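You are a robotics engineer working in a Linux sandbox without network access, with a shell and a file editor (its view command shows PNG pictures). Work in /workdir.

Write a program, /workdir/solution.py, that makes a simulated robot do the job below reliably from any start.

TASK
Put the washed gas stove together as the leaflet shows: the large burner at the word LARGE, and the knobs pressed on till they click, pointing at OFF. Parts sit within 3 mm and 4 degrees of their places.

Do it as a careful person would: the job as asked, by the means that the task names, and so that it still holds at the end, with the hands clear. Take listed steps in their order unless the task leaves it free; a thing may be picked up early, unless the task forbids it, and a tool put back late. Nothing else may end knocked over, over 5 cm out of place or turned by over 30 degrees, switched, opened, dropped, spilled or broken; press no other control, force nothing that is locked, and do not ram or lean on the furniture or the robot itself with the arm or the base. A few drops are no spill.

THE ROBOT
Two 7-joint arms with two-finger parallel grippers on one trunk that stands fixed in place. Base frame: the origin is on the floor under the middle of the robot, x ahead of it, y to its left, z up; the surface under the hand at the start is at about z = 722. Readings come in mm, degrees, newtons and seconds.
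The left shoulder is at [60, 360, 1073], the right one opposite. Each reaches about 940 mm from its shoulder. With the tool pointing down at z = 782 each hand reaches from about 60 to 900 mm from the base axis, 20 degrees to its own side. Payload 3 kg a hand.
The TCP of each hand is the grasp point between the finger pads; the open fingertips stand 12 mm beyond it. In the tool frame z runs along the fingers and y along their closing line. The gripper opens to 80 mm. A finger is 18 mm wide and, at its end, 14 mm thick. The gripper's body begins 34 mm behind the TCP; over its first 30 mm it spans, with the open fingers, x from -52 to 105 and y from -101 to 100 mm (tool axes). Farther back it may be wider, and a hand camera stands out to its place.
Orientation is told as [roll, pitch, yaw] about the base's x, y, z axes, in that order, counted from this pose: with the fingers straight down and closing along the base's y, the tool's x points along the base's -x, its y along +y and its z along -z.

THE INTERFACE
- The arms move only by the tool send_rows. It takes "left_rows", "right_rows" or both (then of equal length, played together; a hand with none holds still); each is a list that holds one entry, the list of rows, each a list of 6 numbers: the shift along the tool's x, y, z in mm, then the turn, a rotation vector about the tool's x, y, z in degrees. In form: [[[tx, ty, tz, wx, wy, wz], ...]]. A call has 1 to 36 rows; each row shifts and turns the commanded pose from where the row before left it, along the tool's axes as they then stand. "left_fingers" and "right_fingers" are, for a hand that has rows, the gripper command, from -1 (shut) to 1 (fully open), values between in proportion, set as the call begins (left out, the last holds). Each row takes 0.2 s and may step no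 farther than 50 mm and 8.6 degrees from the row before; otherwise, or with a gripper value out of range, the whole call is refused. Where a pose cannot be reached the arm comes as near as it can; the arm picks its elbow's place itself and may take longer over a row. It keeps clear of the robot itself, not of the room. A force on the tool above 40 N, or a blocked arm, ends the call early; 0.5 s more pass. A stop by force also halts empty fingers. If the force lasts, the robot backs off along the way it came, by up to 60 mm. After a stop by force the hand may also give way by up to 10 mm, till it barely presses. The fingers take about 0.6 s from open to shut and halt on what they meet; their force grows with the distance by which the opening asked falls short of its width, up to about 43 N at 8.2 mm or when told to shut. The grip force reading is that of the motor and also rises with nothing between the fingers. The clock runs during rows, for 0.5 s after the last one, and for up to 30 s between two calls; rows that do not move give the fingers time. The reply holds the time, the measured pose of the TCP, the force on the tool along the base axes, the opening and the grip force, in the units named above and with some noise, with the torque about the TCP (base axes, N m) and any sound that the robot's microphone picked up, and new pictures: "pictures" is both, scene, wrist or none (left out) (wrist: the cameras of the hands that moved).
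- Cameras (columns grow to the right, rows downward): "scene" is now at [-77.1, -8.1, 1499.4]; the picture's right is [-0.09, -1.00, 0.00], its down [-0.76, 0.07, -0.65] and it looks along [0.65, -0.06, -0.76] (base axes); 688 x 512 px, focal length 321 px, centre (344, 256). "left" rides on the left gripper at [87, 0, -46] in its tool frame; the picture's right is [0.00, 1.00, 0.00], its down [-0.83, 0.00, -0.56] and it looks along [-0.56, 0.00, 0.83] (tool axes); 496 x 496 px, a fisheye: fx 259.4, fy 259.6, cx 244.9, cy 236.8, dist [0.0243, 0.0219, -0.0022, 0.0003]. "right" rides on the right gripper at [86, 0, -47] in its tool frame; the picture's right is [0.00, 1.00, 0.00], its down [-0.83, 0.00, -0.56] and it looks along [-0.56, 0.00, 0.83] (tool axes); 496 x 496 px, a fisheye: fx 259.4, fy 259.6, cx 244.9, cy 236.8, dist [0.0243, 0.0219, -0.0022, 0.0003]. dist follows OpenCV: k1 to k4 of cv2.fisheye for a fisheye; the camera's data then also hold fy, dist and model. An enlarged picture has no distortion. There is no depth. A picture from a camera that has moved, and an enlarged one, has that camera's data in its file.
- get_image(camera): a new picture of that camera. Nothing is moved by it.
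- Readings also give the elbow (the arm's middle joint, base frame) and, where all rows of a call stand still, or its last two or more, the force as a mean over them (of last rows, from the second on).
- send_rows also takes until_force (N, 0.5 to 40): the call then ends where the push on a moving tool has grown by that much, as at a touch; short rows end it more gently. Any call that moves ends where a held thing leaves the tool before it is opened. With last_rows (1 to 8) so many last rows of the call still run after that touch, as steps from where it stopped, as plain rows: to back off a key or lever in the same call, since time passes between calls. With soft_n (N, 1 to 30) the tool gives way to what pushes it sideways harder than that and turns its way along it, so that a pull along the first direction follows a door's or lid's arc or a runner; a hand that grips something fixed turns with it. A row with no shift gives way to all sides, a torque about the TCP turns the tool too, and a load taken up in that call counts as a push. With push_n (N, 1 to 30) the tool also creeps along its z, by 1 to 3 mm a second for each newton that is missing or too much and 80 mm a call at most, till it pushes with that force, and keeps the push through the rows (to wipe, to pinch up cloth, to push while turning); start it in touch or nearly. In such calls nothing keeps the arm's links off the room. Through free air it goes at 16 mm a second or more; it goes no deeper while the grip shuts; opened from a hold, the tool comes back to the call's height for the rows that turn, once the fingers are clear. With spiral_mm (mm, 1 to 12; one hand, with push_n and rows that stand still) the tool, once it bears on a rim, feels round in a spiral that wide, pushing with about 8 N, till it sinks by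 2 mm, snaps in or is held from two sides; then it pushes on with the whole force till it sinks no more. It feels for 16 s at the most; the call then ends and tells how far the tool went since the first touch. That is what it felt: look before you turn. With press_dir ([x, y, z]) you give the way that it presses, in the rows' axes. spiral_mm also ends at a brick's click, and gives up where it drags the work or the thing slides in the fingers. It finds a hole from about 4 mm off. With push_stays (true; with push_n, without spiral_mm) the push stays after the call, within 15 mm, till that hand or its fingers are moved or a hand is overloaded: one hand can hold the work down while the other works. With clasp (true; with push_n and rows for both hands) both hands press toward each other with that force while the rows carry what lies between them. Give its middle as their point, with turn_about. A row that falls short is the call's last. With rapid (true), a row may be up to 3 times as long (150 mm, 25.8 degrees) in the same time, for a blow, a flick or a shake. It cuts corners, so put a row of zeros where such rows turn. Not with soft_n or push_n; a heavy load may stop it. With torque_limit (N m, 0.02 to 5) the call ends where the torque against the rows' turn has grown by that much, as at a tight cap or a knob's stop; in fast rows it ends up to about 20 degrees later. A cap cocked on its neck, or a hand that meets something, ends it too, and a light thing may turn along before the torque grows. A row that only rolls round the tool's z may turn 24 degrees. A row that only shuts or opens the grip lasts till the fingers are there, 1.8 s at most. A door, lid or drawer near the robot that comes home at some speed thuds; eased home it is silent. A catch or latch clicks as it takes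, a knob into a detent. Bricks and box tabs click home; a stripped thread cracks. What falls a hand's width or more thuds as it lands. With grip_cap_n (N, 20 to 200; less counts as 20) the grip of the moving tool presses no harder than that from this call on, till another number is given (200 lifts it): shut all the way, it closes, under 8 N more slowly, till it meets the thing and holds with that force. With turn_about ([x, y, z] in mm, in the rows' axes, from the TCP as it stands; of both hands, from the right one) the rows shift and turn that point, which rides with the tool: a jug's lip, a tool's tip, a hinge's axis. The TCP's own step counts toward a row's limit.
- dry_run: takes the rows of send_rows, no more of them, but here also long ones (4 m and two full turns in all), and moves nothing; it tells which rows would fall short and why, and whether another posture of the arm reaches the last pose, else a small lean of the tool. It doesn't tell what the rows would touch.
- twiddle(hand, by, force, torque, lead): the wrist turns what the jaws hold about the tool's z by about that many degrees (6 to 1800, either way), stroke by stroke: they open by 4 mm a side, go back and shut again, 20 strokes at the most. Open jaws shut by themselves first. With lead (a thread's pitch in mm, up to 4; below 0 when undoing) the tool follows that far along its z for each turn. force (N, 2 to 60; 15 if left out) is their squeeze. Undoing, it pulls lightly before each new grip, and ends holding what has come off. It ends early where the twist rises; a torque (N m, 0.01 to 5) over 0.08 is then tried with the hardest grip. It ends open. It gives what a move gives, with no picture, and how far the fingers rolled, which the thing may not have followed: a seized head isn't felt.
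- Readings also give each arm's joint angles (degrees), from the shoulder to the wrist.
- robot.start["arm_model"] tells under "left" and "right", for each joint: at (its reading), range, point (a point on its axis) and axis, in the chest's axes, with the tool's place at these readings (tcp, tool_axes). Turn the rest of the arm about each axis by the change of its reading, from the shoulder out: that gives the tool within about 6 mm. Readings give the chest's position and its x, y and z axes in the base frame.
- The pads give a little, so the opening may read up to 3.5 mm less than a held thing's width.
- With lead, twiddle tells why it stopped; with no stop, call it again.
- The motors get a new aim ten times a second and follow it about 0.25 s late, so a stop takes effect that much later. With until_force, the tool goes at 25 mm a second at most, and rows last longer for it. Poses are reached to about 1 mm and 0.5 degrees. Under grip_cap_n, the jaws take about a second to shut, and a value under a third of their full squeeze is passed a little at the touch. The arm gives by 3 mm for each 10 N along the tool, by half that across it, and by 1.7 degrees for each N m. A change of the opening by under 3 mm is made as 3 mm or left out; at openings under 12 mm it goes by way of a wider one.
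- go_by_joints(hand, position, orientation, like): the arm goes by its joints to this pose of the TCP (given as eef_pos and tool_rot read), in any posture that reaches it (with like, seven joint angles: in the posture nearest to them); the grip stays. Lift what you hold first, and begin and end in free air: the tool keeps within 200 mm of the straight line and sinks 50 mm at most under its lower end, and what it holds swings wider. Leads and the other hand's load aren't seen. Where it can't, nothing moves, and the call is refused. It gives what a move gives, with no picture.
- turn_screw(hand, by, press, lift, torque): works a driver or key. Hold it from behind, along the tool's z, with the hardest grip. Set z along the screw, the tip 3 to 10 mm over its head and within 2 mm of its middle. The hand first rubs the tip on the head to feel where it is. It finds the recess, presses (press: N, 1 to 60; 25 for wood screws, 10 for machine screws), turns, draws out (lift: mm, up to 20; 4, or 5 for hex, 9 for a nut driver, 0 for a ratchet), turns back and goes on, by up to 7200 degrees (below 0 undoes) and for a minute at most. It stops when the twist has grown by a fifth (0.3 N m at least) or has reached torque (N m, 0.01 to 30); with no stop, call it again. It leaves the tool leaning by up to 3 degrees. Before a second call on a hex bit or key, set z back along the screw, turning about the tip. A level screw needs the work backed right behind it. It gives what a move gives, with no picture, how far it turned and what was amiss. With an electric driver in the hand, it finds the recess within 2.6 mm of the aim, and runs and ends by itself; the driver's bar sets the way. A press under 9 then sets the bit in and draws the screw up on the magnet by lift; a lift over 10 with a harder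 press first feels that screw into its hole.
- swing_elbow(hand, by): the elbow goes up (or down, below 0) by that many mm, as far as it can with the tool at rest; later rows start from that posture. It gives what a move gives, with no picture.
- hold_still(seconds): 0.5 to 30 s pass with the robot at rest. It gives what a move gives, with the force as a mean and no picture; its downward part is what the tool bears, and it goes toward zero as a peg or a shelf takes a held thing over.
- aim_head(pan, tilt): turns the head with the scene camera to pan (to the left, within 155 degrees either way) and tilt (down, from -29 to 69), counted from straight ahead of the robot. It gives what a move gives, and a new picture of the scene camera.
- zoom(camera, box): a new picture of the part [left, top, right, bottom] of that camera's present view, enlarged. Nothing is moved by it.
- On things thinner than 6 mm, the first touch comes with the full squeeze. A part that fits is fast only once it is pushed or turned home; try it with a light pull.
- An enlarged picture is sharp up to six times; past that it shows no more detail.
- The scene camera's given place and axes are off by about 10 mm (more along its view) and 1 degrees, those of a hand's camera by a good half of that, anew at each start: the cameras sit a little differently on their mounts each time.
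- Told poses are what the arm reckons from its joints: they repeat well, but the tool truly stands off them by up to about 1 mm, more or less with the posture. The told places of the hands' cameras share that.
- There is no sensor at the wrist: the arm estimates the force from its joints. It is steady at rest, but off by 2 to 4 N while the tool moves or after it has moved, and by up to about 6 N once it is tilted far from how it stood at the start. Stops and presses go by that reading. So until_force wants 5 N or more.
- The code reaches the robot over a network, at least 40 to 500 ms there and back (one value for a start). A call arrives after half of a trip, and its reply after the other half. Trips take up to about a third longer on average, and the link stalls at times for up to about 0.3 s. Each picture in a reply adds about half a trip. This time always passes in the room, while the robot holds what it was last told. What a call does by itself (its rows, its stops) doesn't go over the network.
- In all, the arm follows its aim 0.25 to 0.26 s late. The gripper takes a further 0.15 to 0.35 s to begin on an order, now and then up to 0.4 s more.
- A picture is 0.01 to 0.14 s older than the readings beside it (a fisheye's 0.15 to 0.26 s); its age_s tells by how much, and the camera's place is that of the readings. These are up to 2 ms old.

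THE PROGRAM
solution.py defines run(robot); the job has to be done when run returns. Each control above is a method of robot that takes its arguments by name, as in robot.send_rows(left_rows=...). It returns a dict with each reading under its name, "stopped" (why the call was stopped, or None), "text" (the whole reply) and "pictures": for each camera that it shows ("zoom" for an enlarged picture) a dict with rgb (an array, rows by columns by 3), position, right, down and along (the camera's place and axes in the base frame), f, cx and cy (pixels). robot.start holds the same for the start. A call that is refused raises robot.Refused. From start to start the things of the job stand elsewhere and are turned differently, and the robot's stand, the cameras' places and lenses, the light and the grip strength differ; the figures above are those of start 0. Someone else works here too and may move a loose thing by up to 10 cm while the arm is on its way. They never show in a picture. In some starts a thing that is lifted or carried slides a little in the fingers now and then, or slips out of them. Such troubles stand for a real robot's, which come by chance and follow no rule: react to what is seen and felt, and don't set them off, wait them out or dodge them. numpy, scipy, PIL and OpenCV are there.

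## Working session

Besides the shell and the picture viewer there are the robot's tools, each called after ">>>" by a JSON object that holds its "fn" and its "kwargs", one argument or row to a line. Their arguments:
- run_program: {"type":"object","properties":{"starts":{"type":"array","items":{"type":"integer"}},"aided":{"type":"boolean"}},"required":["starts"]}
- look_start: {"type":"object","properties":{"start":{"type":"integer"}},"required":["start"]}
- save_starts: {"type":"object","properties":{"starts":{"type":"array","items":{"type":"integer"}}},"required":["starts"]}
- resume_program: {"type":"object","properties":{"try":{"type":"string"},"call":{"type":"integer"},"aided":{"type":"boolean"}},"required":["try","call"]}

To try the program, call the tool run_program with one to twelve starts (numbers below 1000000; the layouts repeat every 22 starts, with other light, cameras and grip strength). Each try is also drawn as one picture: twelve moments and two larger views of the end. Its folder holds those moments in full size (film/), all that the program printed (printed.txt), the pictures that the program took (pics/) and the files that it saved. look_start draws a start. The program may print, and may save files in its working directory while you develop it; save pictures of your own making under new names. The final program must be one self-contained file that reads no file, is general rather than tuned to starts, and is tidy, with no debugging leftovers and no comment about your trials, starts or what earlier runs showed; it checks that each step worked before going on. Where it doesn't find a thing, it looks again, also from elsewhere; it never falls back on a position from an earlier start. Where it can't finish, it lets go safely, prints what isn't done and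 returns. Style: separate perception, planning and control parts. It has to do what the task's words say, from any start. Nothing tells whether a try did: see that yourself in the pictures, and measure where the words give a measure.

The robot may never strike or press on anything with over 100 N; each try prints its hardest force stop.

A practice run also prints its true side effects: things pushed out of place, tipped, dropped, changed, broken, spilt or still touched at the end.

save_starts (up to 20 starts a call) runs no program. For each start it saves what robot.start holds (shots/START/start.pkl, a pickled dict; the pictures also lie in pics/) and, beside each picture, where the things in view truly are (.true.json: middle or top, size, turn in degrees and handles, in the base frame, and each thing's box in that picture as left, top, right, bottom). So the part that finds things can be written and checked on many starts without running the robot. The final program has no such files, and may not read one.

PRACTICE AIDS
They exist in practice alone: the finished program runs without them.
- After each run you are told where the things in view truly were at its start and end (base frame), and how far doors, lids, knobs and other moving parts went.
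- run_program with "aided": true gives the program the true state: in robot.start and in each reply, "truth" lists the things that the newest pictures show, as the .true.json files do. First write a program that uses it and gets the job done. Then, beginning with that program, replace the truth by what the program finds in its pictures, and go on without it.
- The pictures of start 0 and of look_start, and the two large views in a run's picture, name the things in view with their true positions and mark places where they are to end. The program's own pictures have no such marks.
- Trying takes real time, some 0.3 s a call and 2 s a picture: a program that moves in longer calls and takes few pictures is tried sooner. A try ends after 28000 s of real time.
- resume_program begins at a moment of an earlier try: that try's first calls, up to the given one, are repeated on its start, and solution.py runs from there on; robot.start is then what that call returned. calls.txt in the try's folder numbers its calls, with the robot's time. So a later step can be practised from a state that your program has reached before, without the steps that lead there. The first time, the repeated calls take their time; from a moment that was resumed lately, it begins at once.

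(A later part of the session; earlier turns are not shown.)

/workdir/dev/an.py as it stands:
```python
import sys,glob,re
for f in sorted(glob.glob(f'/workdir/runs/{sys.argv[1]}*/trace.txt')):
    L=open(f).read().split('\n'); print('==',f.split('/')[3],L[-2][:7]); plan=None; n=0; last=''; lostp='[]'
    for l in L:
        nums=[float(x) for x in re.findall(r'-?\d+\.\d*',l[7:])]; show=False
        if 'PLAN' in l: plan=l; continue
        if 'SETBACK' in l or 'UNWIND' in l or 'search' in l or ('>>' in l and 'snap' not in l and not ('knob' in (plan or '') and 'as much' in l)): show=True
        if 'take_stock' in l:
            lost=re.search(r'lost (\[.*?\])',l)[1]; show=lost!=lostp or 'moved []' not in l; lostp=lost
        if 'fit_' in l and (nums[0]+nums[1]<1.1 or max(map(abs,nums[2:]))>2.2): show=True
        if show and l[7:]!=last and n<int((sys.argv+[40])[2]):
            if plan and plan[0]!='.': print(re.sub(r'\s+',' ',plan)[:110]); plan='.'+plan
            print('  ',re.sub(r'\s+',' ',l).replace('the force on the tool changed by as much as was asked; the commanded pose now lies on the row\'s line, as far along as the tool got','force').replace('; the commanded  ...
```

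```bash
cd /workdir/dev && python an.py 023 22; tail -qn1 ../runs/023*/trace.txt
```

```text
== 023_start12 2181.2 
    145.5 UNWIND right 86.6 10.9 None
 192.3 PLAN right drip pan [330. 298.5 728.5] pitch 0 cost 13 left burner
    212.8 #7 fit_resting drip pan 0.27+0.03 [ 3.4 -2.4 -0.1][0.3 0. 0. ]
    212.8 SETBACK the drip pan is no longer where it was seen
    241.7 #9 search drip pan 0.37+0.29 at [519.5 686. 784.8] from [329.5 298.5 728.5] tilt 48
    272.4 #10 take_stock 9 seen; lost ['drip pan', 'small ring'] moved []
    293.5 #11 take_stock 12 seen; lost ['drip pan'] moved []
    317.8 #12 search drip pan 0.23+0.12 at [363.8 183.2 843.1] from [412.1 405.1 728.5] tilt 63
    345.7 #13 search drip pan 0.52+0.44 at [907.3 487.1 769.2] from [689.5 443.4 728.5] tilt 36
    384.9 #14 search drip pan 0.34+0.06 at [562.5 481.4 794.1] from [907.3 487.1 728.5] tilt 69
    415.1 #15 search drip pan 0.48+0.03 at [325. 288.7 798.9] from [477.8 -70.4 800.5] tilt 122
    449.7 #16 search drip pan 0.29+0.02 at [680.7 -18.9 860.4] from [755.2 -32. 728.5] tilt 114
    472.8 #17 search drip pan 0.55+0.19 at [ 837.2 -749.4 806.2] from [ 543.5 -545.8 728.5] tilt 90
    506.1 #18 search drip pan 0.65+0.20 at [1053.6 -604.8 773.3] from [ 837.2 -749.4 728.5] tilt 151
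    534.4 #19 search drip pan 0.26+-0.04 at [ 845.4 -469.4 761.1] from [1053.6 -604.8 728.5] tilt 160
    568.0 #20 search drip pan 0.37+0.13 at [ 901.5 -750.9 801.9] from [ 820.8 -507.5 728.5] tilt 90
 591.5 PLAN left drip pan [836.1 363.8 728.5] pitch 0 cost 15 right burner
    645.9 #26 search drip pan 0.41+0.03 at [655.3 186.3 864.7] from [329.5 298.5 728.5] tilt 131
    675.3 #27 take_stock 8 seen; lost ['drip pan', 'small ring'] moved []
    698.8 #28 take_stock 12 seen; lost ['drip pan'] moved []
    723.1 #29 search drip pan 0.23+0.12 at [463.3 212.2 874.5] from [412.1 405.1 728.5] tilt 101
    751.7 #30 search drip pan 0.30+0.17 at [736.5 637.8 792.1] from [689.5 443.4 728.5] tilt 63
    791.2 #31 search drip pan 0.59+0.14 at [303.3 304.8 802.9] from [477.8 -70.4 800.5] tilt 107
    814.2 UNWIND right 65.4 8.1 None
== 023_start14 1384.6 
 218.2 PLAN left drip pan [915.5 380.4 729.7] pitch 24 cost 89 middle burner
    224.5 #13 take_stock 2 seen; lost [] moved [('drip pan', 14)]
 323.9 PLAN right small burner base [869.6 -68. 729.7] pitch 24 cost 78 middle burner
    342.5 >> stopped in row 5 (right hand): the held thing left the tool
    342.5 SETBACK the right arm was stopped (stopped in row 5 (right hand): the held thing left the tool)
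    378.3 #31 search small base 0.69+0.48 at [881.6 6.6 761. ] from [870.3 -67.5 729.7] tilt 178
    418.9 #32 search small base 0.83+0.50 at [881.5 5.7 762. ] from [881.6 6.6 729.7] tilt 178
 486.7 PLAN left pan support [ 421.9 -387.4 729.7] pitch 10 cost -57 ('rake', array([854.1, 18.4, 731.7]))
    510.3 #42 fit_held 0.92+0.67 [ 1.5 -0.1 0. ][ 0.1 -4.6 0. ]
    560.5 #44 search small base 0.78+0.52 at [885.3 117.7 762.3] from [875.3 107.9 729.7] tilt 179
 560.5 PLAN left pan support [894.2 243. 730.1] pitch 10 cost -50 ('rake', array([878.6, 147.6, 731.7]))
    583.5 #45 take_stock 4 seen; lost ['small base'] moved [('large cap', 6), ('small cap', 9)]
    645.4 #49 search small base 0.74+0.54 at [892.3 252.2 762.1] from [888.8 239. 729.7] tilt 179
 645.4 PLAN left small burner base [892.3 252.2 762.1] pitch 157 cost 1438 ('tip', array([639.2, 350.3, 768.8]
    687.0 >> heard: thud
    687.0 >> stopped in row 23 (left hand): the held thing left the tool
    687.0 SETBACK the left arm was stopped (stopped in row 23 (left hand): the held thing left the tool)
    731.0 #54 search small base 0.71+0.58 at [591.8 340.1 763.1] from [641.9 348.7 729.7] tilt 179
    767.4 #55 search small base 0.76+0.56 at [591.9 339.9 762.8] from [591.8 340.1 729.7] tilt 179
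 767.4 PLAN left small burner base [591.9 339.9 762.8] pitch 137 cost 1227 ('tip', array([550.7, 31. , 832.6])
    792.2 >> stopped in row 6 (left hand): force
    793.4 >> stopped in row 1 (left hand): the force on the tool passed its limit at 40 N (the readings are from after the stop)
    807.2 #57 search small base 0.77+0.73 at [526.9 39.4 801.4] from [549.9 31.2 801.7] tilt 0
    817.4 UNWIND left 60.0 2.3 None
 817.4 PLAN left small burner base [526.9 39.4 801.7] pitch 0 cost 1 right burner
    821.5 #58 take_stock 1 seen; lost [] moved []
 883.0 PLAN right small flame ring [ 714.2 -405.9 729.7] pitch 0 cost 18 right burner
    889.2 #68 take_stock 4 seen; lost [] moved [('knob', 6)]
 952.5 PLAN left small burner cap [697.2 505.5 729.7] pitch 0 cost 10 right burner
    958.9 #78 take_stock 3 seen; lost [] moved [('small cap', 8)]
 984.5 PLAN left large burner cap [560.9 574.5 729.7] pitch 0 cost 11 left burner
    994.9 #83 take_stock 3 seen; lost [] moved [('large cap', 6)]
== 023_start15 1406.7 
 166.0 PLAN left drip pan [509.1 337.4 719.2] pitch 0 cost 11 middle burner
    182.8 >> stopped in row 5 (left hand): the held thing left the tool
    182.8 SETBACK the left arm was stopped (stopped in row 5 (left hand): the held thing left the tool)
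    204.5 UNWIND right 113.7 1.0 None
    217.3 UNWIND right 57.9 0.8 None
    230.4 #9 search drip pan 0.74+0.70 at [508.9 337.8 718.7] from [508.8 337.6 719.2] tilt 0
 294.7 PLAN left drip pan [852.1 345.2 719.2] pitch 10 cost 52 right burner
    299.9 #17 take_stock 2 seen; lost [] moved [('drip pan', 11)]
 398.7 PLAN left small burner base [867. 183.2 719.2] pitch 18 cost 48 right burner
    422.4 #32 fit_held 0.84+0.68 [-1.2 -0.1 0.4][0. 2.6 0. ]
 491.0 PLAN left pan support [504.1 289.9 719.2] pitch 37 cost -41 ('rake', array([966.5, 135.3, 721.2]))
    562.8 #42 search small base 0.77+0.75 at [888.7 182.3 718.4] from [891.3 188.2 719.2] tilt 0
 562.8 PLAN left small burner base [888.7 182.3 719.2] pitch 18 cost 77 middle burner
    594.3 #45 fit_held 0.85+0.67 [-2.7 0.1 0.6][0.1 2.6 0. ]
 752.2 PLAN left large burner cap [599.6 506. 719.2] pitch 0 cost 13 left burner
    772.0 >> heard: thud
    772.0 >> stopped in row 12 (left hand): the held thing left the tool
    772.0 SETBACK the left arm was stopped (stopped in row 12 (left hand): the held thing left the tool)
    786.7 #70 fit_resting small cap 0.48+0.59 [-2.4 -0.1 -0. ][ 0.1 -1.2 -0. ]
    816.7 #73 search large cap 1.00+0.80 at [593.9 391.3 735.4] from [599.9 288.8 719.2] tilt 179
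 816.7 PLAN left large burner cap [593.9 391.3 735.4] pitch 137 cost 1210 ('tip', array([601.1, 372.2, 750.8])
    865.8 #75 search large cap 0.98+0.78 at [566.4 370.6 734.9] from [601.7 372.5 719.2] tilt 179
 865.8 PLAN left large burner cap [566.4 370.6 734.9] pitch 139 cost 1219 ('tip', array([601.1, 372.2, 751.1])
    914.2 #77 search large cap 1.00+0.80 at [567.4 375. 735.1] from [601.6 372.3 719.2] tilt 178
 914.2 PLAN left large burner cap [567.4 375. 735.1] pitch 137 cost 1210 ('tip', array([601.1, 372.2, 750.7]))
    935.2 >> heard: thud
    935.2 >> stopped in row 7 (left hand): the held thing left the tool
    935.2 SETBACK the left arm was stopped (stopped in row 7 (left hand): the held thing left the tool)
    949.3 #79 fit_resting small cap 0.66+0.62 [-0.4 2.9 -0.1][-0.7 0.8 0. ]
    979.6 #82 search large cap 0.98+0.79 at [557.4 376.3 735.7] from [568.1 375.5 719.2] tilt 178
 979.6 PLAN left large burner cap [557.4 376.3 735.7] pitch 150 cost 1155 ('tip', array([601.1, 372.2, 749.6])
   1006.1 >> stopped in row 21 (left hand): the held thing left the tool
== 023_start5 1030.6 
 352.1 PLAN right small flame ring [ 759.5 -230.2 712.2] pitch 0 cost 5 right burner
    390.6 UNWIND right 47.0 0.3 None
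 754.6 PLAN right knob [ 484.8 -600.7 712.2] pitch 0 cost 10 middle spindle
    837.5 #98 fit_resting small cap 0.61+0.74 [-1.5 -3.4 0.2][ 1.6 -1.3 -0. ]
    848.6 #99 search small cap 0.81+0.49 at [557.8 -24.9 845.2] from [559.7 -25.1 784.2] tilt 178
 866.9 PLAN right small burner cap [557.8 -24.9 845.2] pitch 136 cost 1079 ('tip', array([ 612.3, -206.5, 805.
    880.4 #102 fit_resting small cap 0.40+0.21 [-0.1 -0.2 -0. ][-1.2 0.7 0. ]
    880.4 SETBACK the small cap is no longer where it was seen
    930.0 #112 search small cap 0.81+0.61 at [558.1 -24.3 822.4] from [557.8 -24.9 784.2] tilt 0
 942.4 PLAN left small burner cap [558.1 -24.3 822.4] pitch 0 cost 24 middle burner
    987.6 UNWIND right 46.4 1.2 None
   1016.1 #125 fit_resting large cap 0.80+0.63 [-1.5 -1.9 0.3][ 2.7 -0.7 0. ]
   1030.6 UNWIND right 58.1 0.7 None
== 023_start6  780.3 
 120.3 PLAN left drip pan [491.8 426.2 717.7] pitch 0 cost 11 left burner
    124.6 #1 take_stock 5 seen; lost [] moved [('small cap', 7)]
 147.6 PLAN left drip pan [692.2 410.9 717.7] pitch 0 cost 11 right burner
    152.5 #6 take_stock 4 seen; lost [] moved [('small cap', 6)]
 241.3 PLAN left small burner base [758.1 173.1 717.7] pitch 0 cost 7 right burner
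    254.1 #22 fit_resting small base 0.17+0.08 [-1.3 0.6 0.2][1.3 0.1 0. ]
    254.1 SETBACK the small base is no longer where it was seen
    280.7 #26 search small base 0.72+0.73 at [825.7 245.8 716.1] from [758.8 172.9 717.7] tilt 0
 312.9 PLAN left small burner base [784.6 61.9 717.7] pitch 0 cost 13 right burner
    353.5 UNWIND left 56.4 0.5 None
 440.2 PLAN left large burner cap [380.8 608. 717.7] pitch 0 cost 10 left burner
    443.7 #52 take_stock 3 seen; lost [] moved [('small cap', 6), ('small cap', 7)]
 696.4 PLAN right knob [ 628. -639.9 717.7] pitch 0 cost 6 middle spindle
    756.9 UNWIND left 83.1 3.6 None
== 023_start9 1157.0 
 233.6 PLAN left large burner base [772.2 115.5 715.6] pitch 0 cost 3 left burner
    255.7 >> stopped in row 14 (left hand): the held thing left the tool
    255.7 SETBACK the left arm was stopped (stopped in row 14 (left hand): the held thing left the tool)
    297.1 #21 search large base 0.70+0.43 at [724.4 113.2 747.6] from [601.6 93.7 787.6] tilt 178
    331.5 #22 search large base 0.61+0.46 at [723.8 113.5 748.4] from [724.4 113.2 715.6] tilt 179
 331.5 PLAN left large burner base [723.8 113.5 748.4] pitch 161 cost 1238 ('tip', array([555.7, 508.2, 756.2]
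    363.8 #23 fit_resting large base 0.65+0.34 [ 0.4 -0.4 -0.5][-0.2 -0.8 -0. ]
    395.2 #24 search large base 0.77+0.73 at [582.4 510.3 715. ] from [555.8 508.4 715.6] tilt 0
 441.2 PLAN right small burner base [796.5 -10.1 715.6] pitch 10 cost 43 right burner
    467.1 #33 fit_guide 0.40+0.54 [ 0. -0.4 -0. ]
 527.6 PLAN right small flame ring [ 786.4 -208.7 715.6] pitch 0 cost 11 right burner
    535.5 #40 take_stock 4 seen; lost [] moved [('knob', 5)]
 591.1 PLAN right small flame ring [ 889.7 -292.1 715.6] pitch 18 cost 59 middle burner
    606.2 #51 fit_resting small ring 0.12+0.05 [4.1 0.9 0.7][-0.2 0.7 0. ]
    606.2 SETBACK the small ring is no longer where it was seen
    640.3 #55 search small ring 0.72+0.69 at [ 959.6 -354.1 716.5] from [ 889.9 -291.5 715.6] tilt 0
 640.3 PLAN right pan support [ 913.9 -454.6 715.6] pitch 18 cost -95 ('rake', array([ 936.5, -373.8, 717.6]))
    724.0 #60 search small ring 0.73+0.71 at [ 868.3 -310.7 715.7] from [ 873.3 -321.5 715.6] tilt 0
 768.8 PLAN left large burner cap [389.4 540.4 715.6] pitch 0 cost 11 left burner
    788.0 #68 fit_held 0.82+0.55 [ 0. -0.2 4.4][ 0. 0.2 -0. ]
 826.4 PLAN left small burner cap [302.2 514.7 715.6] pitch 10 cost 42 right burner
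    865.1 #80 fit_resting small cap 0.86+0.68 [-1.2 -1. 0.6][ 2. -3.2 -0. ]
    887.7 #81 search small cap 0.87+0.81 at [ 543.4 -265.8 825.1] from [ 543. -264.9 787.6] tilt 0
    896.6 UNWIND right 68.2 6.5 None
2181.2 stove [497.6 -67.6 800.5] 7.86
1384.6 stove [599.  -38.8 801.7] -10.3
1406.7 stove [ 591.8 -108.6  791.2] -4.69
1030.6 stove [495.3 -24.5 784.2] -0.96
 780.3 stove [524.9   9.  789.7] -0.6
1157.0 stove [531.9 -73.8 787.6] 9.55
```

```bash
cd /workdir && ls && ls dev && wc -l src/*.py && cat src/a_geometry.py src/b_models.py
```

```text
dev
pics
runs
shots
solution.py
src
start0
trace.txt
addworlds.py
an.py
ba.py
ba1.py
c1.py
c2.py
cal.py
cal0.pkl
caltail.py
cases.pkl
cases.py
det.pkl
det.py
det2.py
dr.py
drops.py
e1.py
e2.py
e3.py
e4.py
e5.py
e6.py
e7.py
ed.py
fk.py
lib.py
m0.png
m1.png
m2.png
meas.py
mont.py
p1.py
p10.py
p11.py
p12.py
p2.py
p3.py
p4.py
p5.py
p6.py
p7.py
p8.py
p9.py
plansim.py
r1.py
reach.py
showlog.py
src_016
src_020
t.py
t1.py
t2.out
t2.py
t3.py
t4.py
top.png
top.py
trace.py
v.png
v.py
v2.py
v3.py
why.py
worlds.pkl
xlib.py
  248 src/a_geometry.py
  265 src/b_models.py
  245 src/c_view.py
  308 src/d_scene.py
  473 src/e_plan.py
  304 src/g_control.py
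  291 src/h_job.py
 2134 total
"""Puts the gas stove together in the order of its leaflet.

Lengths are in mm, angles in degrees, poses are 4 x 4 matrices in the base frame.
The file has five parts: geometry and models, perception, planning, control, and the job.
"""
import contextlib
import copy
import functools
import itertools
from collections import Counter
from dataclasses import dataclass, field, replace

import cv2
import numpy as np
from scipy.optimize import least_squares
from scipy.spatial.transform import Rotation

# ======================================================================================
# Geometry
# ======================================================================================

X, Y, Z = np.eye(3)
TOOL_DOWN = np.diag([-1.0, 1.0, -1.0, 1.0])


def shift(x=0.0, y=0.0, z=0.0):
    pose = np.eye(4)
    pose[:3, 3] = x, y, z
    return pose


def turn(vector):
    pose = np.eye(4)
    pose[:3, :3] = cv2.Rodrigues(np.radians(np.asarray(vector, float)))[0]
    return pose


def turn_vector(pose):
    return Rotation.from_matrix(pose[:3, :3]).as_rotvec(degrees=True)


def inverse(pose):
    return np.linalg.inv(pose)


def place_of(pose):
    return pose[:3, 3].copy()


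def transform(pose, points):
    return np.asarray(points, float) @ pose[:3, :3].T + pose[:3, 3]


def nudged(pose, change):
    """The pose shifted along and turned about its own axes."""
    return pose @ shift(*change[:3]) @ turn(change[3:])


def length(vectors):
    return np.sqrt(np.einsum("...i,...i", vectors, vectors))


def unit(vectors):
    return vectors / np.maximum(length(vectors), 1e-9)[..., None]


def wrapped(angle, period=360.0):
    return (angle + period / 2) % period - period / 2


def heading(vector):
    return np.degrees(np.arctan2(vector[1], vector[0]))


def direction(angle):
    angle = np.radians(angle)
    return np.stack([np.cos(angle), np.sin(angle), np.zeros_like(angle)], -1)


def lean_of(pose):
    """The level rotation vector that takes the vertical to the pose's z axis."""
    axis = np.cross(Z, pose[:3, 2])
    return unit(axis) * np.degrees(np.arctan2(length(axis), pose[2, 2]))


def tilt_of(pose):
    return np.degrees(np.arccos(np.clip(pose[2, 2], -1, 1)))


def yaw_of(pose):
    return heading((turn(-lean_of(pose)) @ pose)[:3, 0])


def level_pose(place, yaw):
    return shift(*place) @ turn(Z * yaw)


def apart(pose, other):
    """The level distance between two poses."""
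    return length(pose[:2, 3] - other[:2, 3])


def span(half, step):
    count = int(np.ceil(half / step - 1e-9))
    return np.arange(-count, count + 1) * step


class Box:
    def __init__(self, low, high, pose=np.eye(4)):
        low, high = np.array(low, float), np.array(high, float)
        self.half = np.abs(high - low) / 2
        self.pose = pose @ shift(*(low + high) / 2)
        self.to_local = inverse(self.pose)
        self.size = length(self.half)

    def moved(self, pose):
        return Box(-self.half, self.half, pose @ self.pose)

    def distance(self, points):
        beyond = np.abs(transform(self.to_local, points)) - self.half
        return length(np.maximum(beyond, 0)) + np.minimum(beyond.max(-1), 0)

    def first_hit(self, eye, points):
        """Where each ray from the eye meets the box: 1 at its point, infinite for a miss."""
        start = transform(self.to_local, eye)
        rays = transform(self.to_local, points) - start + 1e-9
        bounds = np.stack([(-self.half - start) / rays, (self.half - start) / rays])
        enter, leave = bounds.min(0).max(-1), bounds.max(0).min(-1)
        return np.where((enter < leave) & (enter > 0), enter, np.inf)

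    def edges(self):
        corners = np.array(list(itertools.product((-1, 1), repeat=3)))
        return [transform(self.pose, np.array(pair) * self.half)
                for pair in itertools.combinations(corners, 2) if (pair[0] != pair[1]).sum() == 1]

    def skin(self, step):
        """Points spread over the faces."""
        axes = [np.linspace(-half, half, int(np.ceil(2 * half / step)) + 1) for half in self.half]
        points = np.stack(np.meshgrid(*axes), -1).reshape(-1, 3)
        return transform(self.pose, points[np.isclose(np.abs(points), self.half).any(1)])


class Drum:
    """A cylinder or tube about the z axis of a pose."""

    def __init__(self, radius, low, high, pose=np.eye(4), bore=0.0):
        self.radius, self.low, self.high, self.pose, self.bore = radius, low, high, pose, bore
        self.to_local = inverse(pose)
        self.size = np.hypot(radius, max(-low, high))

    def moved(self, pose):
        return Drum(self.radius, self.low, self.high, pose @ self.pose, self.bore)

    def distance(self, points):
        local = transform(self.to_local, points)
        radius = length(local[..., :2])
        across = np.maximum(radius - self.radius, self.bore - radius if self.bore else -np.inf)
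        along = np.maximum(self.low - local[..., 2], local[..., 2] - self.high)
        inside = np.minimum(np.maximum(across, along), 0)
        return np.hypot(np.maximum(across, 0), np.maximum(along, 0)) + inside

    def skin(self, step):
        """Points spread over the wall and the lower face."""
        heights = np.linspace(self.low, self.high, int(np.ceil((self.high - self.low) / step)) + 1)
        rims = [(self.radius, height) for height in heights]
        rims += [(radius, self.low) for radius in np.arange(self.bore or step, self.radius, step)]
        return transform(self.pose, np.vstack([circle(*rim, step)[0] for rim in rims]))


class Lathe:
    """A surface of revolution about the z axis of a pose, from (radius, height) corners."""

    def __init__(self, profile, pose=np.eye(4)):
        self.profile, self.pose = np.array(profile, float), pose
        self.to_local = inverse(pose)
        self.size = length(self.profile).max()

    def moved(self, pose):
        return Lathe(self.profile, pose @ self.pose)

    def first_hit(self, eye, points):
        """Where each ray from the eye meets the surface: 1 at its point, infinite for a miss."""
        start = transform(self.to_local, eye)
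        rays = transform(self.to_local, points) - start + 1e-9
        (radius, height), (widening, rise) = self.profile[:-1].T, np.diff(self.profile, axis=0).T
        first, onward = (height - start[2]) / rays[:, 2:], rise / rays[:, 2:]
        at = start[:2] + first[..., None] * rays[:, None, :2]
        way = onward[..., None] * rays[:, None, :2]
        square = (way ** 2).sum(-1) - widening ** 2 + 1e-12
        linear = (at * way).sum(-1) - radius * widening
        root = linear ** 2 - square * ((at ** 2).sum(-1) - radius ** 2)
        share = (np.array([-1, 1])[:, None, None] * np.sqrt(np.abs(root)) - linear) / square
        hit = first + share * onward
        return np.where((root > 0) & (share >= 0) & (share <= 1) & (hit > 0), hit, np.inf).min((0, 2))


def circle(radius, height, step):
    """Points and tangents along a level circle."""
    angles = np.linspace(0, 360, max(12, int(2 * np.pi * radius / step)), endpoint=False)
    return direction(angles) * radius + Z * height, direction(angles + 90)


def stroke(start, end, step):
    """Points and tangents along a straight edge, short of its corners."""
    start, end = np.array(start, float), np.array(end, float)
    shares = np.linspace(0.2, 0.8, max(2, int(0.6 * length(end - start) / step) + 1))
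    return start + np.outer(shares, end - start), np.tile(unit(end - start), (len(shares), 1))


def first_hit(solids, eye, points):
    hits = []
    if solids and len(points):
        sights = unit(points - eye).reshape(-1, 3)
        towards = np.array([solid.pose[:3, 3] for solid in solids]) - eye
        misses = length(towards) ** 2 - np.maximum((towards @ sights.T).max(1), 0) ** 2
        hits = [solid.first_hit(eye, points) for solid, miss in zip(solids, misses) if miss < solid.size ** 2]
    return np.min([np.full(points.shape[:-1], np.inf), *hits], axis=0)


def clearance(points, solids, ample=40.0):
    """The least distance from the points to the solids, up to an ample one."""
    middle = points.mean(0)
    reach = length(points - middle).max() + ample
    return min([ample, *(solid.distance(points).min() for solid in solids
                         if length(solid.pose[:3, 3] - middle) < reach + solid.size)])


class Shape:
    """What a camera can see of a thing: its edges, and the solids that may hide them.

    Of a black thing only the outline counts.
    """

    def __init__(self, edges, solids, black=False):
        self.points = np.vstack([points for points, _ in edges])
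        self.tangents = np.vstack([tangents for _, tangents in edges])
        self.solids, self.black = solids, black

    def moved(self, pose):
        edge = transform(pose, self.points), self.tangents @ pose[:3, :3].T
        return Shape([edge], [solid.moved(pose) for solid in self.solids], self.black)


def joined(shapes):
    return Shape([(shape.points, shape.tangents) for shape in shapes],
                 [solid for shape in shapes for solid in shape.solids])


# ======================================================================================
# Models of the parts, the stove and the hands
# ======================================================================================


def round_shape(profile, rims, black=False):
    """A turned thing; rims are the corners of its profile that show as edges."""
    edges = [circle(*profile[rim], np.clip(profile[rim][0] / 9, 0.8, 6)) for rim in rims]
    return Shape(edges, [Lathe(profile)], black)


def polygon_edges(corners, step):
    return [stroke(corners[index - 1], corner, step) for index, corner in enumerate(corners)]


def box_edges(boxes, step):
    return [stroke(*ends, step) for box in boxes for ends in box.edges() if length(ends[1] - ends[0]) > 8]


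@dataclass(eq=False)
class Kind:
    """A sort of part. Its frame lies in the middle of its foot, with z up."""
    name: str
    shape: Shape
    radius: float
    height: float
    circles: list           # (radius, height) of the circles by which it is spotted
    colour: str
    face: tuple             # (radius, height) of a circle that shows the colour
    grip_width: float
    grip_floor: float       # height of the fingertips in the grip
    seat_height: float      # height of its foot over the stove top once it is in place
    engagement: float       # length of the last stretch down, along which it is guided
    symmetry: float = 0.0   # the turn after which it is the same again; 0 if it is round
    waist: float = None     # height at which it is widest, if the fingers can span it there
    solids: list = None

    def __post_init__(self):
        self.solids = self.solids or [Drum(self.radius, 0, self.height)]
        self.skin = np.vstack([solid.skin(10) for solid in self.solids])

    def all_round(self):
        """Its shape with the edges that show from any side."""
        body, *boxes = self.shape.solids
        turned = round_shape(body.profile, np.flatnonzero(body.profile[:-1, 0]))
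        return Shape([(turned.points, turned.tangents), *box_edges(boxes, self.radius / 15)], self.shape.solids,
                     self.colour == "black")

    def depth(self, pose):
        """How far its lowest point lies under its frame."""
        return -(self.all_round.points @ pose[2, :3]).min()


def drip_pan():
    profile = [(72.6, 0), (76.5, 9), (74.5, 9), (72.5, 3), (27, 3), (27, 14), (21.6, 14), (21.6, 1.2),
               (22.8, 0), (72.6, 0)]
    solids = [Drum(76.5, 0, 9, bore=72.5), Drum(73, 0, 3), Drum(27, 0, 14)]
    return Kind("drip pan", round_shape(profile, range(1, 8)), 76.5, 14, [(75.5, 9), (21.6, 15)],
                "steel", (50, 3), grip_width=53, grip_floor=4.5, seat_height=0, engagement=16,
                solids=solids)


def burner_base(size, radius):
    profile = [(0, 0), (15, 0), (15, 14), (radius - 5, 14), (radius, 21), (radius, 33), (radius - 4.05, 33),
               (radius - 5.05, 32), (radius - 5.05, 27), (11, 27.2), (0, 27.2)]
    return Kind(f"{size} burner base", round_shape(profile, range(4, 10)), radius, 33,
                [(radius, 33), (radius - 5, 33), (11, 27)], "steel", (16, 27),
                grip_width=2 * radius, grip_floor=19, seat_height=2, engagement=14, waist=27)


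def flame_ring(size, radius):
    profile = [(12.5, 0), (radius - 5.7, 0), (radius - 5.7, 5), (radius, 5), (radius, 15.1),
               (radius - 1.9, 17), (13.5, 17), (12.5, 16), (12.5, 0)]
    return Kind(f"{size} flame ring", round_shape(profile, range(3, 9)), radius, 17,
                [(radius, 15), (12.5, 15)], "brass", (19, 17),
                grip_width=2 * radius, grip_floor=6, seat_height=30, engagement=5, waist=10,
                solids=[Drum(radius, 0, 17, bore=12.5)])


def burner_cap(size, radius):
    profile = [(0, 0), (11.7, 0), (11.7, 8), (radius, 8), (radius, 15.1), (radius - 4, 16.5), (0, 16.5)]
    return Kind(f"{size} burner cap", round_shape(profile, (3, 4)), radius, 16.5, [(radius, 15)],
                "black", (radius - 5, 16), grip_width=2 * radius, grip_floor=8.5, seat_height=39,
                engagement=8, waist=11.5)


def pan_support():
    ring = round_shape([(70, 0), (70, 9), (63.4, 9), (63.4, 0), (70, 0)], range(4))
    prongs = [Box(low, high, turn(Z * angle)) for angle in (0, 90, 180, 270)
              for low, high in (((38.4, -2.3, 46.5), (68.3, 2.3, 62)), ((61.8, -2.3, 8), (68.3, 2.3, 48)))]
    shape = Shape([(ring.points, ring.tangents), *box_edges(prongs, 4)], [*ring.solids, *prongs], black=True)
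    return Kind("pan support", shape, 70, 62, [(70, 5), (63.4, 5)], "black", (66.7, 8), grip_width=5,
                grip_floor=45, seat_height=3, engagement=6, symmetry=90,
                solids=[Drum(70, 0, 9, bore=63.4), *prongs])


def stove_knob():
    """The knob's white mark points along x."""
    body = round_shape([(0, 0), (19, 0), (19, 7), (16.9, 15), (0, 15)], (1, 3))
    mark = polygon_edges([(2.2, -1.7, 29.3), (15.9, -1.7, 29.3), (15.9, 1.7, 29.3), (2.2, 1.7, 29.3)], 0.6)
    ridges = [stroke((-17, side, 28.6), (17, side, 28.6), 2) for side in (-5.8, 5.8)]
    shape = Shape([(body.points, body.tangents), *mark, *ridges],
                  [*body.solids, Box((-16.8, -5.8, 15), (16.8, 5.8, 28.6))])
    return Kind("knob", shape, 19, 29, [(18.3, 9)], "black", (12, 15), grip_width=12, grip_floor=17,
                seat_height=2, engagement=14, symmetry=360, waist=5)


PAN, SUPPORT, KNOB = drip_pan(), pan_support(), stove_knob()
BASES = burner_base("large", 34), burner_base("small", 27)
RINGS = flame_ring("large", 34), flame_ring("small", 27)
CAPS = burner_cap("large", 30), burner_cap("small", 23)
KINDS = PAN, *BASES, *RINGS, *CAPS, SUPPORT, KNOB

# The stove's frame lies in the middle of its top; x leads from the knobs to their OFF marks.
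STOVE_HEIGHT = 72.0
STOVE_HALF = np.array([154.0, 279.0])
STOVE_BODY = [Box((*-STOVE_HALF, -STOVE_HEIGHT), (*STOVE_HALF, 0)), Box((150, -250, -55), (185, -215, -25))]
BURNERS = [shift(-20, 190), shift(65, 0), shift(-20, -190)]
BURNER_WORDS = [burner @ shift(-86.5) for burner in BURNERS]
SPINDLES = [shift(-112, 65), shift(-112, 0), shift(-112, -65)]
SOCKET = round_shape([(21, 0), (21, 15), (20, 16), (16.9, 16), (15.7, 14.8), (15.7, 0.3), (0, 0.3)], range(5))
SPINDLE = joined([round_shape([(12, 0), (11, 2), (3, 2), (3, 15), (2, 16), (0, 16)], (1, 3)),
                  Shape(polygon_edges([(21.6, 0, 0.4), (28.4, 3.3, 0.4), (28.4, -3.3, 0.4)], 0.5), [])])
STOVE_FITTINGS = joined([SOCKET.moved(pose) for pose in BURNERS] + [SPINDLE.moved(pose) for pose in SPINDLES])
STOVE_CORNERS = [(*(STOVE_HALF * signs), 0) for signs in ((1, 1), (1, -1), (-1, -1), (-1, 1))]
STOVE = joined([STOVE_FITTINGS, Shape(polygon_edges(STOVE_CORNERS, 1.5), [])])
ROUGH_TABLE_HEIGHT = 722.0

LEAFLET_LEAN = 30.0
LEAFLET = Box((0, -215, -140), (315, 215, 0))

SHOULDERS = {"left": np.array([60.0, 360.0, 1073.0]), "right": np.array([60.0, -360.0, 1073.0])}
SIDES = {"left": 1, "right": -1}
OTHER = {"left": "right", "right": "left"}
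FULL_OPENING = 80.0
FINGERTIP = 12.0
HAND_BODY = [Box((-18, -102, -110), (18, 102, -34)), Box((-53, -17, -83), (-18, 17, -45)),
             Box((-14, -14, -14), (14, 14, 14), shift(92, 0, -65) @ turn(-34 * Y))]


def finger_boxes(opening):
    gap = opening / 2
    return [Box((-half, side * (gap + inner), back), (half, side * (gap + outer), front))
            for side in (-1, 1)
            for half, inner, outer, back, front in ((9, 0, 14, -6, FINGERTIP), (10, 8, 20, -15, -6),
                                                    (11, 12, 26, -34, -15))]


def hand_blinds(tool, opening):
    """The parts of a hand that block its own camera's view."""
    return [Box(-box.half - 0.8, box.half + 0.8, tool @ box.pose) for box in HAND_BODY[:1] + finger_boxes(opening)]


@dataclass(eq=False)
class Part:
    kind: Kind
    pose: np.ndarray = None     # where it was last known to be
    lost: bool = True
    clicked: bool = False
    misses: list = field(default_factory=list)      # poses of the tool in which taking it has failed

    @property
    def toppled(self):
        return tilt_of(self.pose) > 35

    def solids(self):
        return [solid.moved(self.pose) for solid in self.kind.solids]


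@dataclass(eq=False)
class Seat:
    """A place on the stove for one part, with the thing that guides the part there."""
    kind: Kind
    name: str
    local: np.ndarray           # the part's pose in the stove's frame
    guide: Shape
    guide_local: np.ndarray
    below: "Seat" = None        # the seat that has to be filled first
    part: Part = None


def leaflet_steps(large_burner):
    """The seats of each step of the leaflet."""
    names = "left", "middle", "right"
    steps, below = [], [None] * 3
    for sizes in ((PAN, PAN), BASES, RINGS, CAPS, (SUPPORT, SUPPORT)):
        step = []
        for index, burner in enumerate(BURNERS):
            kind = sizes[index != large_burner]
            local = burner @ level_pose(Z * kind.seat_height, 45 if kind is SUPPORT else 0)
            if sizes in (RINGS, CAPS):
                guide = below[index].kind.shape, below[index].local
            else:
                guide = PAN.shape if kind is SUPPORT else SOCKET, burner
            step.append(Seat(kind, f"{names[index]} burner", local, *guide, below[index]))
        steps.append(step)
        below = step
    steps.append([Seat(KNOB, f"{name} spindle", spindle @ shift(z=KNOB.seat_height), SPINDLE, spindle)
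                  for name, spindle in zip(names, SPINDLES)])
    return steps


def open_seats(step):
    return [seat for seat in step if seat.part is None and (seat.below is None or seat.below.part)]


@dataclass
class World:
    """What is known of the things on the table."""
    stove: np.ndarray = None
    leaflet: Box = None
    parts: list = field(default_factory=list)
    seats: list = field(default_factory=list)
    extent: np.ndarray = None   # an outline within which there is table

    @property
    def table(self):
        return self.stove[2, 3] - STOVE_HEIGHT

    def top(self, *parts):
        """The height of the tallest thing, the leaflet and the given parts aside."""
        return max([self.stove[2, 3] + 16, *(part.pose[2, 3] + part.kind.height for part in self.others(*parts))])

    def over_stove(self, places, margin=0.0):
        return (np.abs(transform(inverse(self.stove), places)[..., :2]) < STOVE_HALF - margin).all(-1)

    def floor_under(self, places):
        return self.table + STOVE_HEIGHT * self.over_stove(places)

    def grounded(self, pose):
        """The upright pose on the table or the stove's top under this one."""
        return level_pose((*pose[:2, 3], self.floor_under(place_of(pose))), yaw_of(pose))

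    def lowered(self, kind, pose):
        """The pose at the height at which a part touches the table or the stove's top."""
        return shift(z=self.floor_under(place_of(pose)) + kind.depth(pose) - pose[2, 3]) @ pose

    def askew(self, part):
        """Whether the part rests in any other way than upright on the bare table or stove top."""
        return (tilt_of(part.pose) > 2.5 or abs(part.pose[2, 3] - self.floor_under(place_of(part.pose))) > 2.5
                or any(apart(part.pose, self.stove @ fitting) < 10 for fitting in BURNERS + SPINDLES))

    def loose_parts(self):
        return [part for part in self.parts if all(seat.part is not part for seat in self.seats)]

    def furniture(self):
        return [box.moved(self.stove) for box in STOVE_BODY] + ([self.leaflet] if self.leaflet else [])

    def others(self, *parts):
        return [other for other in self.parts if other not in parts and other.pose is not None]

    def obstacles(self, *parts):
        """Everything on the table but the given parts."""
        fittings = [Drum(21, -16, 16, self.stove @ pose) for pose in BURNERS]
        fittings += [Drum(4, -16, 16, self.stove @ pose) for pose in SPINDLES]
        return self.furniture() + fittings + [solid for other in self.others(*parts) for solid in other.solids()]

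    def cover(self, pose, part=None):
        """What may hide something at the pose from a camera."""
        near = [other for other in self.others(part) if apart(other.pose, pose) < other.kind.radius + 110]
        return self.furniture() + [solid.moved(other.pose) for other in near
                                   for solid in other.kind.shape.solids]
```

```bash
cd /workdir && cat src/c_view.py
```

```text
# ======================================================================================
# Perception
# ======================================================================================


class View:
    """A picture with its camera's geometry and the parts of the hand that block it."""

    def __init__(self, picture, mount_error=np.eye(4), blinds=()):
        axes = np.array([picture["right"], picture["down"], picture["along"]], float).T
        self.told_pose = shift(*picture["position"])
        self.told_pose[:3, :3] = Rotation.from_matrix(axes).as_matrix()
        self.pose = self.told_pose @ mount_error
        self.blinds = list(blinds)
        self.bend = picture.get("dist")
        self.focal = np.array([picture["f"], picture.get("fy", picture["f"])], float)
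        self.centre = np.array([picture["cx"], picture["cy"]], float) - 0.5
        self.image = cv2.GaussianBlur(np.asarray(picture["rgb"], np.float32), (0, 0), 0.8)
        self.size = np.array(self.image.shape[1::-1])
        self.light = np.percentile(self.image[::4, ::4], 75)
        self.tint, self.heed, self.edge_fields = None, 1.0, {}

    @property
    def eye(self):
        return self.pose[:3, 3]

    def project(self, points, camera=None):
        local = transform(inverse(self.pose if camera is None else camera), points)
        if self.bend is None:
            return self.centre + self.focal * local[..., :2] / np.maximum(local[..., 2:], 1e-3)
        angle = np.arctan2(length(local[..., :2]), local[..., 2])
        radius = angle * np.polyval([*self.bend[::-1], 1], angle ** 2)
        return self.centre + self.focal * unit(local[..., :2]) * radius[..., None]

    def shows(self, pixels, border=3):
        within = ((pixels >= border) & (pixels <= self.size - 1 - border)).all(-1)
        if self.bend is None:
            return within
        return within & (length(pixels - self.centre) < 1.05 * self.focal[0])

    def sees(self, points, solids=()):
        """Which points lie in the picture with nothing before them."""
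        slack = 0.4 / length(points - self.eye)
        free = first_hit([*self.blinds, *solids], self.eye, points) > 1 - slack
        return free & self.shows(self.project(points))

    def sample(self, pixels, image=None):
        pixels = np.asarray(pixels, np.float32)
        return cv2.remap(self.image if image is None else image, pixels, None, cv2.INTER_LINEAR)

    def edges(self, blur):
        blur = round(2 * blur) / 2
        if blur not in self.edge_fields:
            self.edge_fields[blur] = edge_field(self.image, blur, self.heed)
        return self.edge_fields[blur]

    def narrowed(self, colour, known):
        """The same view, blind to the edges of a known shape and to those that don't border on the colour."""
        mask = np.zeros(self.image.shape[:2], np.uint8)
        dashes = self.project(known.points[:, None] + np.array([[-3], [3]]) * known.tangents[:, None])
        cv2.polylines(mask, np.rint(dashes[self.shows(dashes).all(1)]).astype(np.int32), False, 1, 3)
        view = copy.copy(self)
        view.tint = tinted(self.image, self.light, colour).astype(np.float32)
        view.heed, view.edge_fields = (mask == 0) * cv2.dilate(view.tint, np.ones((7, 7))), {}
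        return view

    def colours(self, points):
        return self.sample(self.project(points)[None])[0]


def redness(colours):
    red, green, blue = np.moveaxis(colours, -1, 0)
    return (red - green - np.abs(green - blue)) / (red + green + 20)


def brassy(colours):
    _, green, blue = np.moveaxis(colours, -1, 0)
    return (green - blue) / (green + blue + 10) > 0.22


def tinted(colours, light, colour):
    """How well the colours suit a brass, black or steel part, from 0 to 1."""
    possible = (redness(colours) < 0.1) & (brassy(colours) == (colour == "brass"))
    return possible * np.clip(2.8 - 4 * colours.max(-1) / light, 0, 1) if colour == "black" else possible


def plane_grid(pose, half_x, half_y, step):
    """Points on the x-y plane of a pose, in rows of equal y."""
    xs, ys = np.meshgrid(span(half_x, step), span(half_y, step))
    return transform(pose, np.stack([xs, ys, np.zeros_like(xs)], -1))


def edge_field(image, blur, heed=1.0):
    """An image's edges as vectors of doubled angle, spread over so many pixels."""
    across, down = cv2.Sobel(image, cv2.CV_32F, 1, 0) / 8, cv2.Sobel(image, cv2.CV_32F, 0, 1) / 8
    xx, yy, xy = (across ** 2).sum(-1), (down ** 2).sum(-1), (across * down).sum(-1)
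    grain = max(1.5, 2.5 * np.sqrt(np.median(xx + yy)))
    thin = cv2.Canny((across * 32).astype(np.int16), (down * 32).astype(np.int16),
                     16 * grain, 24 * grain, L2gradient=True) > 0
    vectors = np.dstack([xx - yy, 2 * xy]) * (heed * thin / (xx + yy + grain ** 2))[..., None]
    return cv2.GaussianBlur(vectors.astype(np.float32), (0, 0), blur) * np.float32(2.5 * blur)


@dataclass
class Sighting:
    """A shape laid over pictures, with the edges that were found for it."""
    pose: np.ndarray
    agreement: float = 0.0      # the share of the shape's edge points that met an edge
    points: np.ndarray = None
    pixels: np.ndarray = None
    normals: np.ndarray = None
    clarity: float = 0.0        # how strong the pictures' edges are along the shape's

    @property
    def merit(self):
        return self.agreement + self.clarity


def best_of(sightings):
    return max(sightings, key=lambda seen: seen.merit)


def visible_edges(view, shape, pose, cover):
    """The shape's edge points and tangents, in its own frame, that the view can see."""
    points, tangents, eye = shape.points, shape.tangents, transform(inverse(pose), view.eye)
    if shape.black:
        aside = 0.7 * unit(np.cross(points - eye, tangents))
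        keep = np.isinf(first_hit(shape.solids, eye, np.vstack([points + aside, points - aside]))).reshape(2, -1).any(0)
    else:
        keep = first_hit(shape.solids, eye, points) > 1 - 0.4 / length(points - eye)
    keep[keep] = view.sees(transform(pose, points[keep]), cover)
    return points[keep], tangents[keep]


def drawn(view, pose, points, tangents):
    """The pixels of edge points and the edges' normals in the picture."""
    pixels = view.project(transform(pose, points))
    along = unit(view.project(transform(pose, points + 0.1 * tangents)) - pixels)
    return pixels, along[:, ::-1] * [1, -1]


def pixels_per_mm(view, point):
    aside = unit(np.cross(point - view.eye, view.pose[:3, 1]))
    return length(view.project(point + aside) - view.project(point))


def edge_scores(view, shape, pose, offsets, step, cover):
    """How well the shape runs along the view's edges when it is shifted by each offset."""
    points, tangents = visible_edges(view, shape, pose, cover)
    if len(points) < 12:
        return np.zeros(len(offsets))
    every = len(points) // 150 + 1
    points, tangents = points[::every], tangents[::every]
    nx, ny = drawn(view, pose, points, tangents)[1].T
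    edges = view.edges(np.clip(0.6 * step * pixels_per_mm(view, place_of(pose)), 1, 12))
    values = view.sample(view.project(transform(pose, points) + offsets[:, None]), edges)
    return np.minimum(values[..., 0] * (nx * nx - ny * ny) + values[..., 1] * 2 * nx * ny, 1).mean(1)


def sweep(views, shape, poses, offsets, step, cover):
    """Shifts each pose by the offset that suits it best; gives (score, pose), the best first."""
    found = []
    for pose in poses:
        scores = np.mean([edge_scores(view, shape, pose, offsets, step, cover) for view in views], axis=0)
        found.append((scores.max(), shift(*offsets[scores.argmax()]) @ pose))
    return sorted(found, key=lambda entry: -entry[0])


def nearest_edges(view, pixels, normals, reach):
    """For each pixel, how far along its normal the nearest clear edge lies, and if there is one."""
    steps = span(reach + 1.5, 0.5)
    line = pixels[:, None] + steps[:, None] * normals[:, None]
    along = (normals[:, ::-1] * [1, -1])[:, None]
    colours = np.mean([view.sample(line + side * along) for side in (-1.5, 0, 1.5)], axis=0)
    slope = length(colours[:, 3:] - colours[:, :-3]) / 1.5
    before, here, after = slope[:, :-2], slope[:, 1:-1], slope[:, 2:]
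    peak = (here >= before) & (here > after) & (here > 1.5)
    offsets = steps[2:-3] + 0.25 + 0.25 * (before - after) / np.minimum(before - 2 * here + after, -1e-6)
    merit = peak * here / (here + 10) * np.exp(-0.5 * (steps[2:-3] / (0.7 * reach)) ** 2)
    rows, best = np.arange(len(pixels)), merit.argmax(1)
    return np.where(peak[rows, best], offsets[rows, best], 0), peak[rows, best]


def match_edges(view, pose, points, tangents, reach):
    """For each edge point, the picture's nearest edge and how a change of the pose moves the point toward it."""
    pixels, normals = drawn(view, pose, points, tangents)
    offsets, found = nearest_edges(view, pixels, normals, reach)
    moves = [view.project(transform(nudged(pose, 0.1 * change), points)) - pixels for change in np.eye(6)]
    slopes = 10 * (np.array(moves) * normals).sum(-1).T
    return points, pixels + offsets[:, None] * normals, normals, offsets, found, slopes


def refine(views, shape, pose, slack, cover=()):
    """Lays the shape onto the pictures' edges.

    The slack tells how far the pose may stray along and about its own axes.
    """
    prior, stiffness = pose, np.diag(1 / np.maximum(slack, 1e-3) ** 2)
    for reach in (6, 4, 3, 2, 2):
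        if reach >= 4:
            edges = [visible_edges(view, shape, pose, cover) for view in views]
        matches = [match_edges(view, pose, *edge, reach) for view, edge in zip(views, edges) if len(edge[0]) >= 12]
        if not matches:
            return Sighting(pose)
        points, pixels, normals, offsets, found, slopes = map(np.concatenate, zip(*matches))
        back = inverse(pose) @ prior
        pull = stiffness @ np.r_[place_of(back), turn_vector(back)]
        change = np.zeros(6)
        for _ in range(5):
            weights = found / (1 + ((offsets - slopes @ change) / (0.35 * reach)) ** 2) ** 2
            weighted = slopes.T * weights
            change = np.linalg.solve(weighted @ slopes + stiffness, weighted @ offsets + pull)
        pose = nudged(pose, change)
    tolerance = max(0.8, 0.35 * pixels_per_mm(views[0], place_of(pose)))
    good = found & (np.abs(offsets - slopes @ change) < tolerance)
    return Sighting(pose, good.mean(), points[good], pixels[good], normals[good])


def lattice(axes, halves, steps):
    """All offsets along the axes, up to half a range either way."""
    spans = [span(half, step) for half, step in zip(halves, steps)]
    return np.stack(np.meshgrid(*spans), -1).reshape(-1, len(spans)) @ np.array(axes)


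def locate(views, shape, guesses, scope, slack, cover=(), depth=0.0, plane=(X, Y)):
    """Finds a shape near one of the guessed poses.

    It is sought within scope along the plane's axes, and within depth along the first view's line of sight.
    """
    middle, eye = place_of(guesses[0]), views[0].eye
    axes = [*plane, unit(middle - eye)]
    finest = 1.5 / pixels_per_mm(views[0], middle)
    stretch = 0.7 * length(middle - eye) / length(shape.points - shape.points.mean(0)).max()
    stretch = max(stretch, 1.5) if len(views) == 1 else 1.5
    step = max(scope / 10, finest)
    while True:
        offsets = lattice(axes, (scope, scope, depth), (step, step, step * stretch))
        found = sweep(views, shape, guesses, offsets, step, cover)[:3]
        guesses = [pose for _, pose in found]
        if step <= finest:
            return best_of(replace(refine(views, shape, pose, slack, cover), clarity=score) for score, pose in found)
        scope, depth = min(scope, 3 * step), min(depth, step * stretch)
        step = max(step / 3, finest)
```

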